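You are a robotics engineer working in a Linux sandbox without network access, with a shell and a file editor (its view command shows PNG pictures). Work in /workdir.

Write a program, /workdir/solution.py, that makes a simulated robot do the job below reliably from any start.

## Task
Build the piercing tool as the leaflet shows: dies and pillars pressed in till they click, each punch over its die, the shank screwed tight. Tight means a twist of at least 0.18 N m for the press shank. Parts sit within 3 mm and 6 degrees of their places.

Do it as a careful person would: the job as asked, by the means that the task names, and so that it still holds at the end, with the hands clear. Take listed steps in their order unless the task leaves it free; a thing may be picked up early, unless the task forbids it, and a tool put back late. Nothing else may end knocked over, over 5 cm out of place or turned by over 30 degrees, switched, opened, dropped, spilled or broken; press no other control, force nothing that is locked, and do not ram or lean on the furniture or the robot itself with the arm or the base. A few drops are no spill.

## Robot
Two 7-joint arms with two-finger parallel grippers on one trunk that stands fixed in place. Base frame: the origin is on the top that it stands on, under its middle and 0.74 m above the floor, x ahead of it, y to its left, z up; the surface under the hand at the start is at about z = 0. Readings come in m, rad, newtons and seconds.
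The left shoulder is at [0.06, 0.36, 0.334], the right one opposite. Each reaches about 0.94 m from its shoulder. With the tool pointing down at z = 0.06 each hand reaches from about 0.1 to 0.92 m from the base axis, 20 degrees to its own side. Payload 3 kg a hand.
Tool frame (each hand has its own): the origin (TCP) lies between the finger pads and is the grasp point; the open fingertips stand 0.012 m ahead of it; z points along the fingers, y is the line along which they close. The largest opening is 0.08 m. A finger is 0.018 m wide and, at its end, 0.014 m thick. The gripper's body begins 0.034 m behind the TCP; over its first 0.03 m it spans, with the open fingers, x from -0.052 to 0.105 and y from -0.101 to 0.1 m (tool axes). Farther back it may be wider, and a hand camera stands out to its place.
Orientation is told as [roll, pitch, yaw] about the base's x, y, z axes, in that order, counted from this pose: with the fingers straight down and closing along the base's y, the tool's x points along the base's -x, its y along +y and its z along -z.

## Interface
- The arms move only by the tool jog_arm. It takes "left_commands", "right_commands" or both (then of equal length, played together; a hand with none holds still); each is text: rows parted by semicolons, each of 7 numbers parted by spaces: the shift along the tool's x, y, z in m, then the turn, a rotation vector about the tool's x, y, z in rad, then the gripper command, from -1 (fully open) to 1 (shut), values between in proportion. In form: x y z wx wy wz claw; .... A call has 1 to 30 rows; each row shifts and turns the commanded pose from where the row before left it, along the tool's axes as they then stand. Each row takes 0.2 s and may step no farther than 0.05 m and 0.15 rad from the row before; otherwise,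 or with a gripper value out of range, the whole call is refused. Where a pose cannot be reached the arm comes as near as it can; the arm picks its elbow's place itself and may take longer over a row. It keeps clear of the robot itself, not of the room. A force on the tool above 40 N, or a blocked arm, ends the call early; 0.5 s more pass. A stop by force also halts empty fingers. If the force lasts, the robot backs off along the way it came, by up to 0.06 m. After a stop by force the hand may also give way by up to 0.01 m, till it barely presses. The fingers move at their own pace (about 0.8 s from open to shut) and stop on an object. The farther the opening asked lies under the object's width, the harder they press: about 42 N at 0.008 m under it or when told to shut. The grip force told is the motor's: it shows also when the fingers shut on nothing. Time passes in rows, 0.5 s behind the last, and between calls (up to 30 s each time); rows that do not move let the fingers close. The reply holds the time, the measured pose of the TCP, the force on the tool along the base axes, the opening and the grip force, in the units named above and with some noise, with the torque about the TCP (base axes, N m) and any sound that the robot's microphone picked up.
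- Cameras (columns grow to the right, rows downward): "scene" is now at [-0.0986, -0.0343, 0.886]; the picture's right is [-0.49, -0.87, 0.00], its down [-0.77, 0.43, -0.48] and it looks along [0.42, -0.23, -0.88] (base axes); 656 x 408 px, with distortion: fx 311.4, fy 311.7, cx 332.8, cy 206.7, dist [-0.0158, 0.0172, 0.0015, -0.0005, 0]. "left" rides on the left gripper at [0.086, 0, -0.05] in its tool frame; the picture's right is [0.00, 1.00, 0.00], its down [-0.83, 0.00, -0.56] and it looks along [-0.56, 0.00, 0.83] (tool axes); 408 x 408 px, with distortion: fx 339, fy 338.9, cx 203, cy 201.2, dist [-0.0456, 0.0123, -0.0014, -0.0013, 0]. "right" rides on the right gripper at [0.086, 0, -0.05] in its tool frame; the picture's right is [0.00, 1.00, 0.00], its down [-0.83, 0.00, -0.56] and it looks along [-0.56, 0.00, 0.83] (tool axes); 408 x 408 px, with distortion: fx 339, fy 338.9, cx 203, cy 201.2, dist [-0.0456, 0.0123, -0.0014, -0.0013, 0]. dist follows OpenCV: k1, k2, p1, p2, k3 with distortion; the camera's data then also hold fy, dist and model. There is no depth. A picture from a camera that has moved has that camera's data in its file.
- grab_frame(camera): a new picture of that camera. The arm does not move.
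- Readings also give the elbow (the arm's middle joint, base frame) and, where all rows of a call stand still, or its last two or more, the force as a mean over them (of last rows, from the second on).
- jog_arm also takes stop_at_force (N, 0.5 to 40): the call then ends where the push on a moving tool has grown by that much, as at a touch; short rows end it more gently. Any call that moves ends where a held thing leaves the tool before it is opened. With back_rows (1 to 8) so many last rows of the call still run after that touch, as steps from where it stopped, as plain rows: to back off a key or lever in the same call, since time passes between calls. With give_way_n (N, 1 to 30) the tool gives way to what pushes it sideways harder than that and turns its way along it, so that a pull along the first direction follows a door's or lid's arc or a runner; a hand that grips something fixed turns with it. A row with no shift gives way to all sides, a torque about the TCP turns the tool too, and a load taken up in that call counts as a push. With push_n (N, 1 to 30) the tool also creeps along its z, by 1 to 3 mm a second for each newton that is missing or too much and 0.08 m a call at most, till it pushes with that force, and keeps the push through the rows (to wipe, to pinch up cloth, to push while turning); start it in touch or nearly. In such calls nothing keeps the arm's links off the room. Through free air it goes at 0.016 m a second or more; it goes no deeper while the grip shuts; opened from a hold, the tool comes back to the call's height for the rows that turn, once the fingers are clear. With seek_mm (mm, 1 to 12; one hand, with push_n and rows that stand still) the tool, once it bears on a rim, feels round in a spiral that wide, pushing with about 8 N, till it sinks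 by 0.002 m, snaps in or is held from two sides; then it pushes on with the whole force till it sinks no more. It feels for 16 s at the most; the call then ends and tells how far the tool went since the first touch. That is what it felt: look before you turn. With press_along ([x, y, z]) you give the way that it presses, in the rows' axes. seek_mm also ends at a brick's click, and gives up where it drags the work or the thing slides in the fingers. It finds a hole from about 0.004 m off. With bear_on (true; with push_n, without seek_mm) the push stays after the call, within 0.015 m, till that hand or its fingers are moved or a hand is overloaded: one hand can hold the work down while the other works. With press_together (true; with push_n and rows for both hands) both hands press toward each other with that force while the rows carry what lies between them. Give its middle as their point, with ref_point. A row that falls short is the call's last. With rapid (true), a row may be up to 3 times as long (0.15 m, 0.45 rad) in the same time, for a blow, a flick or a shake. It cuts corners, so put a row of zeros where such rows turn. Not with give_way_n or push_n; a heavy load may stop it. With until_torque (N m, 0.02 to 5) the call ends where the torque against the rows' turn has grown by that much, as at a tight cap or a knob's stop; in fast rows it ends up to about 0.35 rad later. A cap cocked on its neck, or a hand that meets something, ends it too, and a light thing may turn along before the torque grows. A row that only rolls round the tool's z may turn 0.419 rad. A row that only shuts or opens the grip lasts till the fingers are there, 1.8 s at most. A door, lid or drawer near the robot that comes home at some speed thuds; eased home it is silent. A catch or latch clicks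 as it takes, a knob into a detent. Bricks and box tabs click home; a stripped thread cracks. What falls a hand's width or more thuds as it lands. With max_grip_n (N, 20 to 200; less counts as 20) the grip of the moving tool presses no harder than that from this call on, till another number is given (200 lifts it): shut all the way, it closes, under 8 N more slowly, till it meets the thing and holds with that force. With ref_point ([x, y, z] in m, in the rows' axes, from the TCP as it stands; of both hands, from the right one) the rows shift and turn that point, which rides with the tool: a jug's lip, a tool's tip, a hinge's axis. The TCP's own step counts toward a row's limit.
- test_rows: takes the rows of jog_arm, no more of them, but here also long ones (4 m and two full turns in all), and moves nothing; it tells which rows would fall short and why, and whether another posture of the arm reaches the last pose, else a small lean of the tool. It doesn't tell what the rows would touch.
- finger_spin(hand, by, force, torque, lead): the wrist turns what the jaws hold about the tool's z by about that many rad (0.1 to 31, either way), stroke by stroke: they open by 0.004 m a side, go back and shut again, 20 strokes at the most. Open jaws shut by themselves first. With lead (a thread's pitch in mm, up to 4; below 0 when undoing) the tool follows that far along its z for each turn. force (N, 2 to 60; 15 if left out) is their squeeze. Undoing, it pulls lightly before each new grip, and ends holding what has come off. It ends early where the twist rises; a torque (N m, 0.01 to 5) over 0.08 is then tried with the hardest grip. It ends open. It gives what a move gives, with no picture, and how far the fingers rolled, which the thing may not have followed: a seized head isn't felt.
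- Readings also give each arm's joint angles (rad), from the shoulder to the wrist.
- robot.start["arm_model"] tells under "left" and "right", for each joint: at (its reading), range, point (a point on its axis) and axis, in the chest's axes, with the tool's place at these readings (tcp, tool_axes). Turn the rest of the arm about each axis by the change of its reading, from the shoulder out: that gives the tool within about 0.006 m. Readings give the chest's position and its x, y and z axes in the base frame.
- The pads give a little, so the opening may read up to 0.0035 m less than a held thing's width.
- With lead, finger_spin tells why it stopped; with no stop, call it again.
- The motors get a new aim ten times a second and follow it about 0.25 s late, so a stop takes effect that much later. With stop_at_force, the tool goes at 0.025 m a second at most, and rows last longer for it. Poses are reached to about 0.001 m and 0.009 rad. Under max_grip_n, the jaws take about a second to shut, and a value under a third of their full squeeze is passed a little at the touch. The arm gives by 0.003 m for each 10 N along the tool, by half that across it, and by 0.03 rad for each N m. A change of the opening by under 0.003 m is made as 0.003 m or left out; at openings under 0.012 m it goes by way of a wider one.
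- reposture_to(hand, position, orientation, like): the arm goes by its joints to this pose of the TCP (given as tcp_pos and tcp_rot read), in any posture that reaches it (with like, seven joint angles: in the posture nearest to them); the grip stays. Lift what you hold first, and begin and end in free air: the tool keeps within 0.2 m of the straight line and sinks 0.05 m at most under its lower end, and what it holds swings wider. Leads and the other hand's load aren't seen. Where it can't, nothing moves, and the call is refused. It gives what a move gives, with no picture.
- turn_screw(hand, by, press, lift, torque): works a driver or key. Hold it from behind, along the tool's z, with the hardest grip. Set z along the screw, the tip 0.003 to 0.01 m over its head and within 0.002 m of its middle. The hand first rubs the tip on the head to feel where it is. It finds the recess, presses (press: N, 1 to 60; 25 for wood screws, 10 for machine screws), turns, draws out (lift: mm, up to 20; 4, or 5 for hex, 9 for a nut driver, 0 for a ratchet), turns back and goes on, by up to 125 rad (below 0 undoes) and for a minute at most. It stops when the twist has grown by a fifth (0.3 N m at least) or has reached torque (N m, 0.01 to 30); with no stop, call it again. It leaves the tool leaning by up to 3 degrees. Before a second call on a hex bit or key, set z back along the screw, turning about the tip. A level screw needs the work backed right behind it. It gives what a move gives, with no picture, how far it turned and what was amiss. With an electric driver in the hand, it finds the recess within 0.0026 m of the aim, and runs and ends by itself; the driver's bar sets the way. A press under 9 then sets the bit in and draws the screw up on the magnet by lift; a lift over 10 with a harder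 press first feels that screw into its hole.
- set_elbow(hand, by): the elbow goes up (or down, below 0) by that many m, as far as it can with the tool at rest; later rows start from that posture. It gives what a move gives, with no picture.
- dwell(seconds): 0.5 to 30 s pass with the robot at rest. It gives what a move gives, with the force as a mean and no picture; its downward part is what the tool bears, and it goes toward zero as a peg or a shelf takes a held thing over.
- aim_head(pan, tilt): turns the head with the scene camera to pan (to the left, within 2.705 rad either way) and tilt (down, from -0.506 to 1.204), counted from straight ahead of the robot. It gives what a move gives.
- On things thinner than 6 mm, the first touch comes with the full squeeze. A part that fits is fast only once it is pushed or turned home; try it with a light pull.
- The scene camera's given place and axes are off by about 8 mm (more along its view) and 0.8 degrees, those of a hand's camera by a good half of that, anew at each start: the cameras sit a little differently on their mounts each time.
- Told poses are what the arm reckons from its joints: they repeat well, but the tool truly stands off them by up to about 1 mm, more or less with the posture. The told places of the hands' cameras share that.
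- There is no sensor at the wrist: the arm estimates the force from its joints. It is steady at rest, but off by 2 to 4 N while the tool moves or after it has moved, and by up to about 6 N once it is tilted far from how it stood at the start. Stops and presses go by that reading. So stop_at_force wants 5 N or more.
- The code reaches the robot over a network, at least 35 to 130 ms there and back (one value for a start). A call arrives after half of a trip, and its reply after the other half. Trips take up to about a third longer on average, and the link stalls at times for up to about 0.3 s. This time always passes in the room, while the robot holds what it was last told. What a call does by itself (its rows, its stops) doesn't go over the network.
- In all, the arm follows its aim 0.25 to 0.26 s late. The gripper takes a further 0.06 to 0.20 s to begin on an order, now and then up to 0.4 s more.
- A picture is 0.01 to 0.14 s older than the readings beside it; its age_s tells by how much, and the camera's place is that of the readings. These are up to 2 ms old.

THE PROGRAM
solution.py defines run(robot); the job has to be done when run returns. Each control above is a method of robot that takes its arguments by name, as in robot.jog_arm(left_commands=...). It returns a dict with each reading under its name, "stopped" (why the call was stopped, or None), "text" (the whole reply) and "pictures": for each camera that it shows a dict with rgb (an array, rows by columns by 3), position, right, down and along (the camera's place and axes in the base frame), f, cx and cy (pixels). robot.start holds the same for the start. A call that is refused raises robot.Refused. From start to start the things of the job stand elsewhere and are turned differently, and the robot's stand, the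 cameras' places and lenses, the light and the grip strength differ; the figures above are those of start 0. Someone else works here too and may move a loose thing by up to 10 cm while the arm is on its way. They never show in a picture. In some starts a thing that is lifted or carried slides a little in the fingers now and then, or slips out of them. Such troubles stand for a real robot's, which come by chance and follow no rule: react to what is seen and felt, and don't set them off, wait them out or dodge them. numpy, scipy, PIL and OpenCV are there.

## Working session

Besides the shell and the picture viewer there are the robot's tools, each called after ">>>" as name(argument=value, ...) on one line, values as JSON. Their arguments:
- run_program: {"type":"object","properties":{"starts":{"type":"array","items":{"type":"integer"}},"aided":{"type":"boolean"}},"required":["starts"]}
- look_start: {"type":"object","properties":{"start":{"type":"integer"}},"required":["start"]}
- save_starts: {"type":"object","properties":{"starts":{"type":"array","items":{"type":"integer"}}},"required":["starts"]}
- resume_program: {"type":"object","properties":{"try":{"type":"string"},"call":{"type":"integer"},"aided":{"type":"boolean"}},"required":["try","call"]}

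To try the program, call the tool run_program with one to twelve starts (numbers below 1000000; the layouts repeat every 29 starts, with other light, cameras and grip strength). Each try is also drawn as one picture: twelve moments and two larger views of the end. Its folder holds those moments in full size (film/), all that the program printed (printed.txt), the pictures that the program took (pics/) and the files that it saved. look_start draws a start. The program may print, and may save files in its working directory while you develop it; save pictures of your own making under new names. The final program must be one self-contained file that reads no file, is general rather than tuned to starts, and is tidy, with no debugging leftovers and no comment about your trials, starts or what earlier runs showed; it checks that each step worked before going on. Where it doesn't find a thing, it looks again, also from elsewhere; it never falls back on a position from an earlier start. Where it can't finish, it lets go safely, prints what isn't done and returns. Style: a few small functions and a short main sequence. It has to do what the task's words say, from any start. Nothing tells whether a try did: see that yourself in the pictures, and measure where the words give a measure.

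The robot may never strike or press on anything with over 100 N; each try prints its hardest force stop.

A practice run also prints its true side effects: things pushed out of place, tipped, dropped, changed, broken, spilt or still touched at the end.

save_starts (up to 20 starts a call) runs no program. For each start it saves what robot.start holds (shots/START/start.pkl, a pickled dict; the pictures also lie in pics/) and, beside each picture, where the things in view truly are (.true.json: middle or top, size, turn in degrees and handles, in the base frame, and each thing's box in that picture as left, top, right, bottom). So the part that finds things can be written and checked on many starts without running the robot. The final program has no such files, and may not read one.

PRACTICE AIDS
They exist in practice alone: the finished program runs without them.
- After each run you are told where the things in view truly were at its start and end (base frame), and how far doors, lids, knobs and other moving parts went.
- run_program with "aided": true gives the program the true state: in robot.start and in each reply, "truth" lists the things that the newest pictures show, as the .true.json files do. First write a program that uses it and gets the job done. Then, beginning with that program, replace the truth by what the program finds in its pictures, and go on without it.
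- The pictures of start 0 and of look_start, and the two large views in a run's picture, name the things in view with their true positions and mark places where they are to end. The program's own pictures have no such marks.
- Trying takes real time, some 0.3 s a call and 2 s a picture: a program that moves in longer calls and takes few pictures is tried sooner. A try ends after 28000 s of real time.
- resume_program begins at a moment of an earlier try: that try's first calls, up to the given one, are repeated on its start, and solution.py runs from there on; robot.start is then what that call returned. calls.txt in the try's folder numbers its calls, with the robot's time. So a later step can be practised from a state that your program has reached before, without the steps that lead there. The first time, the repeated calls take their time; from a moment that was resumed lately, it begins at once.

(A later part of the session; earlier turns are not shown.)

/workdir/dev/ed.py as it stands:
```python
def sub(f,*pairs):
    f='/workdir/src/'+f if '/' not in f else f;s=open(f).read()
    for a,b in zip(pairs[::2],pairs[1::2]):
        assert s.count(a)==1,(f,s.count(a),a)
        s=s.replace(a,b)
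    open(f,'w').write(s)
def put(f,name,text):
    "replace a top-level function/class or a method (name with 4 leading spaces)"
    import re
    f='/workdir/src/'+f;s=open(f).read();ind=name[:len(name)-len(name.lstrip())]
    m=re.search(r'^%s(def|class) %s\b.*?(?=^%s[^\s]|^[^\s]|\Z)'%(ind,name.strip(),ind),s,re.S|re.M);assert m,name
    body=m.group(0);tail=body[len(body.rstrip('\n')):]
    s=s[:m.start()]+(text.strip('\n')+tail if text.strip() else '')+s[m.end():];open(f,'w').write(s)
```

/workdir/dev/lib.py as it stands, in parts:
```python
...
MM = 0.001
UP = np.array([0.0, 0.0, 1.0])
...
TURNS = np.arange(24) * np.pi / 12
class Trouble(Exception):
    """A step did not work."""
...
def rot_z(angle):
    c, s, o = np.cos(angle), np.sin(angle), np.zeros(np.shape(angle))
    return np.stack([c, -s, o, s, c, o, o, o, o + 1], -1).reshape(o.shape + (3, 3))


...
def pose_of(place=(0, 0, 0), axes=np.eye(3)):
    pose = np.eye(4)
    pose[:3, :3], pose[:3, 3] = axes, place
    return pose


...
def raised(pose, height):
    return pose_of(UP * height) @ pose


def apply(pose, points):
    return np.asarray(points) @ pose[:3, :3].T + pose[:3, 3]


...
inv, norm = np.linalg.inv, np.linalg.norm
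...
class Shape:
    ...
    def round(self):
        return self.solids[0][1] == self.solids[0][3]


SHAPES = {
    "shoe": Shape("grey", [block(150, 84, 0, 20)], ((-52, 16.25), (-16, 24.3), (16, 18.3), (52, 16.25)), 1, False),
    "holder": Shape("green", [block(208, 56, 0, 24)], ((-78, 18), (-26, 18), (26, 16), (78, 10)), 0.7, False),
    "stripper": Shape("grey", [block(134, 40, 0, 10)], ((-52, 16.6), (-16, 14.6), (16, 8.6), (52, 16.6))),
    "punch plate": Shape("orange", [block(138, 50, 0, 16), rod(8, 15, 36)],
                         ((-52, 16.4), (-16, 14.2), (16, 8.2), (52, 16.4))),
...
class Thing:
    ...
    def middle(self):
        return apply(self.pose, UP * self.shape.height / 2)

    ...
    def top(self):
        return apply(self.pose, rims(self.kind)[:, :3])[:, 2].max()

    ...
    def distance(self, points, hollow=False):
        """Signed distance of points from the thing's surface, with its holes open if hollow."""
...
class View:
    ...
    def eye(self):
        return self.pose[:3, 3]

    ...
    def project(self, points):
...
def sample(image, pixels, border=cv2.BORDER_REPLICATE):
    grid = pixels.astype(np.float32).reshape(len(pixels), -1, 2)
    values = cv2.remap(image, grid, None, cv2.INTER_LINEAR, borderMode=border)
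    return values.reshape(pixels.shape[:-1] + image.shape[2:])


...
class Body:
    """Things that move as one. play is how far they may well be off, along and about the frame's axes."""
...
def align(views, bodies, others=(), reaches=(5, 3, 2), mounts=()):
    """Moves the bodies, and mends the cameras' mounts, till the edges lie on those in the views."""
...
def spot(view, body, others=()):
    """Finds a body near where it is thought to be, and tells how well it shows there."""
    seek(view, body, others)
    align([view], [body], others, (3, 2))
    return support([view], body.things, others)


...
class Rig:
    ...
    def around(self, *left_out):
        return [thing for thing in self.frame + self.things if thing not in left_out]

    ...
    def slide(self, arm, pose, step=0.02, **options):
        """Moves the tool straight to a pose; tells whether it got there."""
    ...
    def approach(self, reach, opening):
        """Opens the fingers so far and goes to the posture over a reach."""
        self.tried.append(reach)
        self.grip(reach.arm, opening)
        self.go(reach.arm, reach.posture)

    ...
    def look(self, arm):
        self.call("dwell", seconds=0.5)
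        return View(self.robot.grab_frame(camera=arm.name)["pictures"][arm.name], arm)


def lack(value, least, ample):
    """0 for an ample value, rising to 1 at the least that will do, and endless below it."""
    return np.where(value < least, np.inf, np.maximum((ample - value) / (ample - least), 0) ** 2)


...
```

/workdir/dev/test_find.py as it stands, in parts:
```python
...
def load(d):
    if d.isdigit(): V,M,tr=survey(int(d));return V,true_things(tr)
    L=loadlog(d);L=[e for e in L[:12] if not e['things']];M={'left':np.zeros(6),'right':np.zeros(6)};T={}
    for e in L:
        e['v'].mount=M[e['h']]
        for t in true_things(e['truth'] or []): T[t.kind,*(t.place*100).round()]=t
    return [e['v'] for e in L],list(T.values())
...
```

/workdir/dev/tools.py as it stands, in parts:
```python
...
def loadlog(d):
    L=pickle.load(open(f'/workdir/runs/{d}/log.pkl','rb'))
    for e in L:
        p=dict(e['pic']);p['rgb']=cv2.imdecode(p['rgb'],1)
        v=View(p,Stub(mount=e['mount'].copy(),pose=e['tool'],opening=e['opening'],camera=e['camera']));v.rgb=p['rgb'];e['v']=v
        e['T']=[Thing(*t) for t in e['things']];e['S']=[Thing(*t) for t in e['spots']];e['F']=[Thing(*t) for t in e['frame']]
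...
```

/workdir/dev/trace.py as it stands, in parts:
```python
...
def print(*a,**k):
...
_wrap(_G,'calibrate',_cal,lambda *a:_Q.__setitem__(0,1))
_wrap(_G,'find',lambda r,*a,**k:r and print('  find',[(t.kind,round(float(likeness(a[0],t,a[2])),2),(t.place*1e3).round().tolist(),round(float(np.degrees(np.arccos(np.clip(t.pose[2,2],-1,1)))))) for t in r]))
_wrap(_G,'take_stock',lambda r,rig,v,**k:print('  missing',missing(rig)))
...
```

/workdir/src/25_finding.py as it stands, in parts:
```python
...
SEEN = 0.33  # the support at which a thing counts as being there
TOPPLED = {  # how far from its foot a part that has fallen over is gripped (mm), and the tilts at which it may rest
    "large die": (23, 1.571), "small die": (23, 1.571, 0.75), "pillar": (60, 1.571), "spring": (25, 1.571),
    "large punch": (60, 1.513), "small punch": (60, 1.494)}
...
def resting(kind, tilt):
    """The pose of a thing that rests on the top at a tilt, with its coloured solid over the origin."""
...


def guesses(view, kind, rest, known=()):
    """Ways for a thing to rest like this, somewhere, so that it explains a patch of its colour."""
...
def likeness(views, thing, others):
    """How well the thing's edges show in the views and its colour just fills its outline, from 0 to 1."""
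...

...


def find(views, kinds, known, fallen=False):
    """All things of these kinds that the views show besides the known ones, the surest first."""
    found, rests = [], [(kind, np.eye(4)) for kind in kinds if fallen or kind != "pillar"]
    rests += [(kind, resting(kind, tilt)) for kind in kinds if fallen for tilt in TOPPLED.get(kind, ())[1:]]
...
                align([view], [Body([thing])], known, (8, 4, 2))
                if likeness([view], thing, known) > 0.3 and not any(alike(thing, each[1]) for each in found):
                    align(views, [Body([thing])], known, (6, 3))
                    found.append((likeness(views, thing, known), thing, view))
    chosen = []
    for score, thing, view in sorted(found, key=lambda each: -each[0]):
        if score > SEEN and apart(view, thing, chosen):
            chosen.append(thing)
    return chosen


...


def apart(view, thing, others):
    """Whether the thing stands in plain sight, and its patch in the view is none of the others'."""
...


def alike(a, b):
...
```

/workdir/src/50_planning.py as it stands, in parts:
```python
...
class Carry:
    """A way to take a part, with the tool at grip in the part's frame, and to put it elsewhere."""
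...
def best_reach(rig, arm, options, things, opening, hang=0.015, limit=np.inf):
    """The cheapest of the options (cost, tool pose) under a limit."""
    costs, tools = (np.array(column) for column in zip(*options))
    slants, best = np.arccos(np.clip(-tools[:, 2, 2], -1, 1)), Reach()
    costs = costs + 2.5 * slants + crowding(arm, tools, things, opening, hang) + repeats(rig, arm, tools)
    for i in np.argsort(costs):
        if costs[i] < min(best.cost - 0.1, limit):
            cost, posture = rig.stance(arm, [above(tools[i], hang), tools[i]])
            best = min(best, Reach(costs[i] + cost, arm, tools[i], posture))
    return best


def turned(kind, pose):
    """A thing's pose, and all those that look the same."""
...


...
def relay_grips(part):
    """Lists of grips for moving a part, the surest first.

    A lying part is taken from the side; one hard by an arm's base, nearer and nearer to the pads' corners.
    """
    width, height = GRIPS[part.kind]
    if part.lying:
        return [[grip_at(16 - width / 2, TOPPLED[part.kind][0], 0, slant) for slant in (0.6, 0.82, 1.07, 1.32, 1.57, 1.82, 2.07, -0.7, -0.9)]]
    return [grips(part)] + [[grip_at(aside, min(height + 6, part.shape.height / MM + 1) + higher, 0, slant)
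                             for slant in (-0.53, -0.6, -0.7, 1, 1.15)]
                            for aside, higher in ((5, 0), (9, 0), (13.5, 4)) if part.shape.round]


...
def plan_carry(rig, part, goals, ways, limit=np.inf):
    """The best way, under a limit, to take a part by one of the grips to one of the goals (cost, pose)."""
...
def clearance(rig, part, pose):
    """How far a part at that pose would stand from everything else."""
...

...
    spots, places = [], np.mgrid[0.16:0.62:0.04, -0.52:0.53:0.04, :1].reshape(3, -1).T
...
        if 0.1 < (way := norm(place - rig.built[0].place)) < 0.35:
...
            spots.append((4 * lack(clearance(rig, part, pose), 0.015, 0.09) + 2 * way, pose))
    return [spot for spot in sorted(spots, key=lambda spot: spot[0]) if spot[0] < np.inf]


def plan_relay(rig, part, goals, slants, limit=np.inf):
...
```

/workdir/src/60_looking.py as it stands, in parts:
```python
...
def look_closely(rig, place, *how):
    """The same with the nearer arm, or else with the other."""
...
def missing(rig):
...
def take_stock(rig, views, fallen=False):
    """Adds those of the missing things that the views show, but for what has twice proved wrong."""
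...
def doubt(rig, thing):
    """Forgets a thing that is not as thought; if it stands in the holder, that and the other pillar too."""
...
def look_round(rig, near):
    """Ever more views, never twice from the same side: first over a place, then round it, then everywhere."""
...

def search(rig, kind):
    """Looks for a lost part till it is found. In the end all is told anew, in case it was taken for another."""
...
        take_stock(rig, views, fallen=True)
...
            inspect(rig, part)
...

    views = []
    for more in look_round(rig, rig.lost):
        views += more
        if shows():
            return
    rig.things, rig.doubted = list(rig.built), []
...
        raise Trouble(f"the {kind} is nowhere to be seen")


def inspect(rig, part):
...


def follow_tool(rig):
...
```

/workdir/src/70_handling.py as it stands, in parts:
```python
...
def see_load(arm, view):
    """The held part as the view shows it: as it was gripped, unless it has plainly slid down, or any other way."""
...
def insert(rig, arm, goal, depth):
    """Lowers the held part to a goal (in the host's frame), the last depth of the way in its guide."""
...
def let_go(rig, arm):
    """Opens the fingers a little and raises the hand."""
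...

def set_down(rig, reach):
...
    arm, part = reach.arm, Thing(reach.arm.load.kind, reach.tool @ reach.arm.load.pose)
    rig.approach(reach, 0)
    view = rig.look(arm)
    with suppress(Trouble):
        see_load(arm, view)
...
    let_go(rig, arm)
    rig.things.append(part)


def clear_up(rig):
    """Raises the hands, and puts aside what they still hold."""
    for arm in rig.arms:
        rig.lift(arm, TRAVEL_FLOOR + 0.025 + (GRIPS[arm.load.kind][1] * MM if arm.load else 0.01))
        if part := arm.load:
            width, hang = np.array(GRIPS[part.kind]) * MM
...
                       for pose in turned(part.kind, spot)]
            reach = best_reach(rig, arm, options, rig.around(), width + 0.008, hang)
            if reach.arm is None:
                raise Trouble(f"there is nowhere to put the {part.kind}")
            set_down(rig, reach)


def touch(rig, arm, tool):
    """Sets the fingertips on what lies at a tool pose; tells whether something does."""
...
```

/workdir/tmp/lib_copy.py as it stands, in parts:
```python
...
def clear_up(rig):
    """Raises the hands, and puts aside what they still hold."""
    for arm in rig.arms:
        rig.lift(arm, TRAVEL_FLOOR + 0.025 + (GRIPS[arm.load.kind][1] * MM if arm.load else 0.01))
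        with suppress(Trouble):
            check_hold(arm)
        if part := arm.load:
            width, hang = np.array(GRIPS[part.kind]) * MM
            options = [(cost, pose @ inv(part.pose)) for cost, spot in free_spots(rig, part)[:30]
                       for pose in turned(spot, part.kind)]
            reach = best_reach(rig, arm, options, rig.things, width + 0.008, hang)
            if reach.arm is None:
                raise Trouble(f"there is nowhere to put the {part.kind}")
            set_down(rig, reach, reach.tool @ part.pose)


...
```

View /workdir/tmp/o.png

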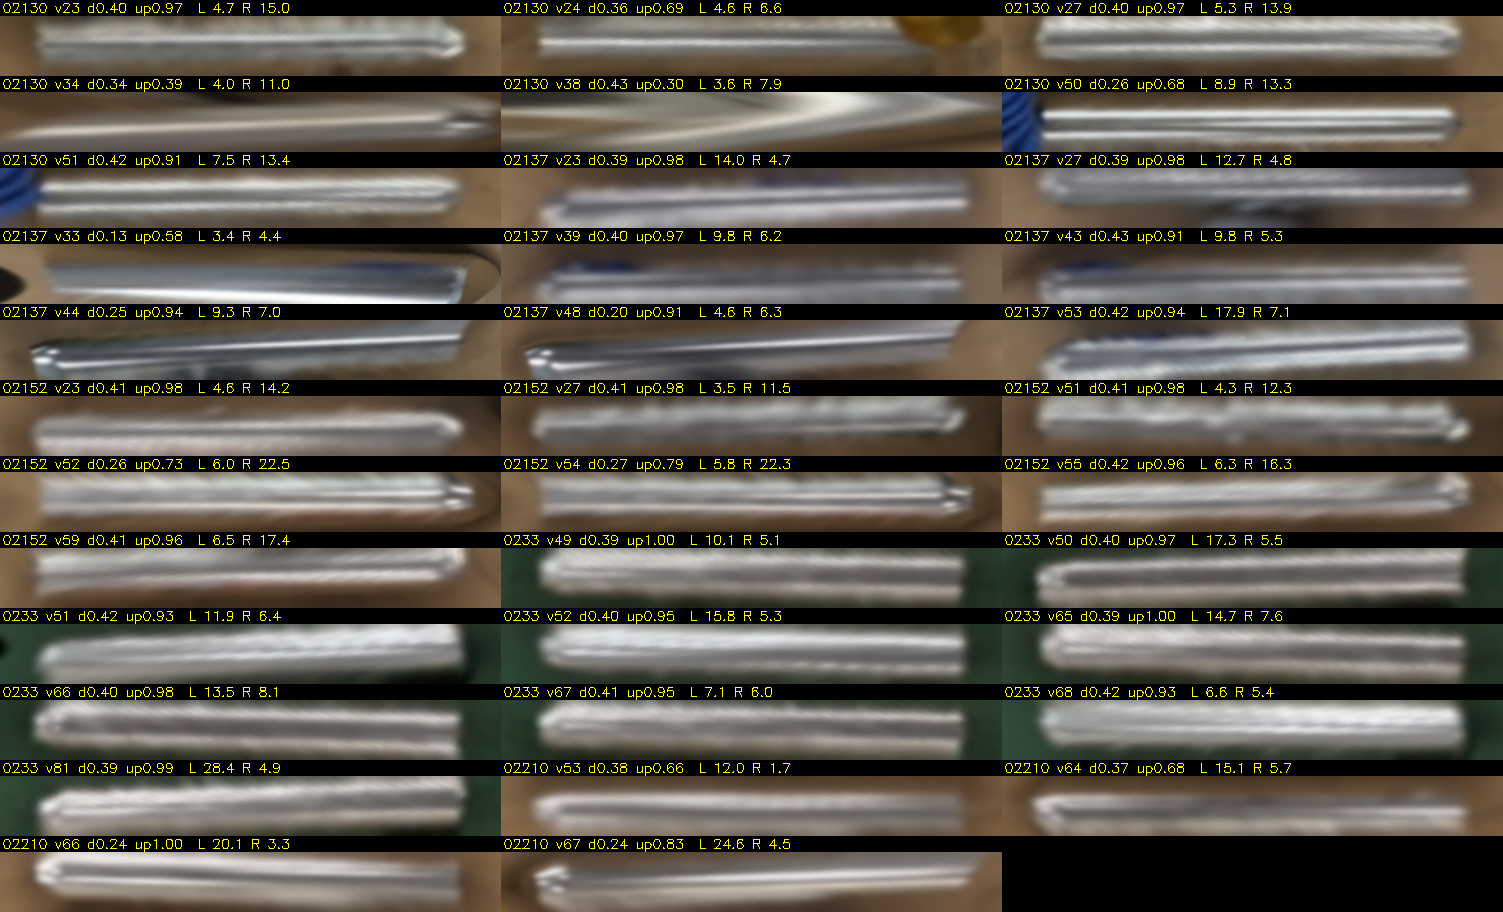

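```bash
cd /workdir/dev && python3 - <<'E'
from ed import *
put('25_finding.py','find','''
def level_under(thing, known):
    """The height of what lies under a thing's middle: the holder, or else the top."""
    return max([0] + [each.top for each in known if each.kind == "holder" and each.distance([*thing.middle[:2], 0.01]) < 0])


def find(views, kinds, known, fallen=False):
    """All things of these kinds that the views show besides the known ones, the surest first."""
    found, rests = [], [(kind, np.eye(4)) for kind in kinds if fallen or kind != "pillar"]
    rests += [(kind, resting(kind, tilt)) for kind in kinds if fallen for tilt in TOPPLED.get(kind, ())[1:]]
    levels = [0] + [each.top for each in known if fallen and each.kind == "holder"]
    for view, (kind, rest), level in product(views, rests, levels):
        for thing in guesses(view, kind, raised(rest, level), known):
            if apart(view, thing, known) and level_under(thing, known) == level:
                align([view], [Body([thing])], known, (8, 4, 2))
                if likeness([view], thing, known) > 0.3 and not any(alike(thing, each[1]) for each in found):
                    align(views, [Body([thing])], known, (6, 3))
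                    found.append((likeness(views, thing, known), thing, view))
    chosen = []
    for score, thing, view in sorted(found, key=lambda each: -each[0]):
        if score > SEEN and apart(view, thing, chosen):
            chosen.append(thing)
    return chosen


def unrest(view, pose):
    """How much a lying pillar's sheen changes along it just inside its foot: little, unless that is the tapered end."""
    x, y, _ = apply(inv(pose), view.eye)
    arc = rot_z(np.arctan2(y, x) + np.linspace(-0.8, 0.8, 24))[..., 0] * SHAPES["pillar"].width / 2
    strip = sample(view.image, view.project(apply(pose, arc + np.arange(2.5, 10, 0.33)[:, None, None] * UP * MM)))
    return np.median(norm(strip[4:] - strip[:-4], axis=-1).mean(1))
''')
put('60_looking.py','search','''
def search(rig, kind):
    """Looks for a lost part till it is found. In the end all is told anew, in case it was taken for another."""
    def shows():
        known = list(rig.things)
        take_stock(rig, views, fallen=True)
        for part in [thing for thing in rig.things if thing.lying and thing not in known]:
            inspect(rig, part)
        return kind not in missing(rig)

    views = []
    for more in look_round(rig, rig.lost):
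        views += more
        if shows():
            return
    rig.things, rig.doubted = list(rig.built), []
    if not shows():
        raise Trouble(f"the {kind} is nowhere to be seen")
''')
put('60_looking.py','inspect','''
def inspect(rig, part):
    """Makes sure, from close by, that a fallen part is there, and how it lies."""
    across = np.arctan2(*part.pose[1::-1, 2]) + TURNS[[4, 6, 8, 16, 18, 20]]
    views = look_closely(rig, part.middle, 0.24) + look_closely(rig, part.middle, 0.24, 0.6, across)
    found = [each for each in find(views, [part.kind], rig.around(part), fallen=True) if norm(each.middle - part.middle) < 0.06]
    if not found:
        return doubt(rig, part)
    part.pose = found[0].pose
    if clearance(rig, part, part.pose) < 0.002:
        align(views, [Body([part], [0.003, 0.003, 0.008, 0.2, 0.2, 0.05])], rig.around(), (12, 8, 4, 2))
    if part.kind == "pillar" and part.lying:
        part.pose = min(part.pose, part.reversed, key=lambda pose: sum(unrest(view, pose) for view in views))
''')
put('70_handling.py','set_down','''
def set_down(rig, reach):
    """Puts the held part on the top, by touch."""
    arm, part = reach.arm, Thing(reach.arm.load.kind, reach.tool @ reach.arm.load.pose)
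    rig.approach(reach, 0)
    view = rig.look(arm)
    with suppress(Trouble):
        see_load(arm, view)
    tool = part.pose @ inv(arm.load.pose)
    if rig.slide(arm, raised(tool, 0.016), 0.012, stop_at_force=8):
        rig.slide(arm, raised(tool, -0.003), 0.001, stop_at_force=6)
    let_go(rig, arm)
    rig.things.append(part)
''')
put('50_planning.py','free_spots','''
def free_spots(rig, part, lying=False):
    """Costs and poses for putting a part down in the open, near the shoe; the best first."""
    spots, places = [], np.mgrid[0.16:0.62:0.04, -0.52:0.53:0.04, :1].reshape(3, -1).T
    rest = resting(part.kind, TOPPLED[part.kind][1]) if lying else np.eye(4)
    for place, turn in product(places, TURNS[::3] if Thing(part.kind, rest).headed else [0]):
        if 0.1 < (way := norm(place - rig.built[0].place)) < 0.35:
            pose = pose_of(place, rot_z(turn)) @ rest
            spots.append((4 * lack(clearance(rig, part, pose), 0.015, 0.09) + 2 * way, pose))
    return [spot for spot in sorted(spots, key=lambda spot: spot[0]) if spot[0] < np.inf]
''')
sub('50_planning.py','''            return best
    return Carry()
''','''            return best
    return plan_carry(rig, part, free_spots(rig, part, True)[:24:2], relay_grips(part)[0]) if part.lying else Carry()
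''','(1.07, 1.32, 1.57, -0.7, -0.9)','(0.6, 0.82, 1.07, 1.32, 1.57, 1.82, 2.07, -0.7, -0.9)')
sub('70_handling.py','''            options = [(cost, pose @ inv(part.pose)) for cost, spot in free_spots(rig, part)[:30]
                       for pose in turned(part.kind, spot)]
''','''            lying = Thing(part.kind, arm.pose @ part.pose).lying and part.kind in TOPPLED
            options = [(cost, pose @ inv(part.pose)) for cost, spot in free_spots(rig, part, lying)[:30]
                       for pose in turned(part.kind, spot)]
''')
sub('/workdir/dev/trace.py',"round(float(getattr(t,'score',0)),2)","round(float(likeness(a[0],t,a[2])),2)")
E
cd /workdir; sh dev/build.sh dev/trace.py; cat > tmp/lp3.py <<'E'
import sys;sys.path.insert(0,'/workdir/dev')
from tools import *
for d,ids in [('023_start3',(49,50,51,52)),('023_start3',(81,)),('023_start3',(207,208)),('022_start10',(66,67)),('024_start3',(42,)),('024_start3',(43,44)),('023_start10',(66,67,68))]:
    L=loadlog(d);e=L[ids[0]];V=[L[i]['v'] for i in ids];known=e['F']+[t for t in e['T'] if not t.lying]
    t0=time.time();F=find(V,['pillar'],known,True)
    print(d,ids,[(round(likeness(V,t,known),2),(t.middle*1e3).round().tolist(),t.lying,[round(float(sum(unrest(v,p) for v in V))) for p in (t.pose,t.reversed)]) for t in F],{tuple(t['centre']) for i in ids for t in L[i]['truth'] if t['name']=='guide pillar' and t['tilt']>9},'%.0fs'%(time.time()-t0))
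E
python3 tmp/lp3.py
```

```text
023_start3 (49, 50, 51, 52) [(np.float64(0.59), [506.0, 358.0, 32.0], np.True_, [21, 50])] {(0.507, 0.358, 0.032)} 1s
023_start3 (81,) [(np.float64(0.64), [506.0, 359.0, 32.0], np.True_, [24, 5])] {(0.507, 0.358, 0.032)} 0s
023_start3 (207, 208) [(np.float64(0.5), [507.0, 357.0, 32.0], np.True_, [10, 51])] {(0.507, 0.358, 0.032)} 0s
022_start10 (66, 67) [(np.float64(0.5), [339.0, 11.0, 8.0], np.True_, [6, 46])] {(0.339, 0.011, 0.008)} 0s
024_start3 (42,) [(np.float64(0.65), [470.0, 125.0, 8.0], np.True_, [3, 4])] set() 0s
024_start3 (43, 44) [] set() 0s
023_start10 (66, 67, 68) [] {(0.197, 0.374, 0.008)} 0s
```

```bash
cd /workdir; ls; wc -l src/*.py; cat dev/build.sh; cat dev/tr.sh
```

```text
dev
pics
runs
shots
solution.py
src
start0
tmp
  219 src/10_shapes.py
  221 src/20_vision.py
  123 src/25_finding.py
  158 src/30_arm.py
  153 src/40_rig.py
  184 src/50_planning.py
  163 src/60_looking.py
  219 src/70_handling.py
  119 src/80_job.py
 1559 total
#!/bin/sh
cd /workdir; cat src/*.py > dev/lib.py; cat dev/lib.py "$@" > solution.py; python3 -c "import ast;ast.parse(open('solution.py').read())"
#!/bin/sh
# brief trace: tr.sh run [from-pattern] [extra egrep]
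grep -E "^==|^!!|take|stopped|heard|seated|Error|DROP|  find|>> (sea|ins|dra|fol|set)${3:+|$3}" /workdir/runs/$1/trace.txt | grep -v refused | awk -v p="${2:-.}" '$0~p{f=1} f' | sed -e 's/  */ /g' -e "s/stopped in row [0-9]* ([a-z]* hand): //" -e 's/ -\?0\. / 0 /g' -e 's/ -\?0\. / 0 /g' -e "s/ sl[0-9.]* / /" -e "s/'stopped': //" -e 's/\.0,/,/g' | cut -c1-130
```

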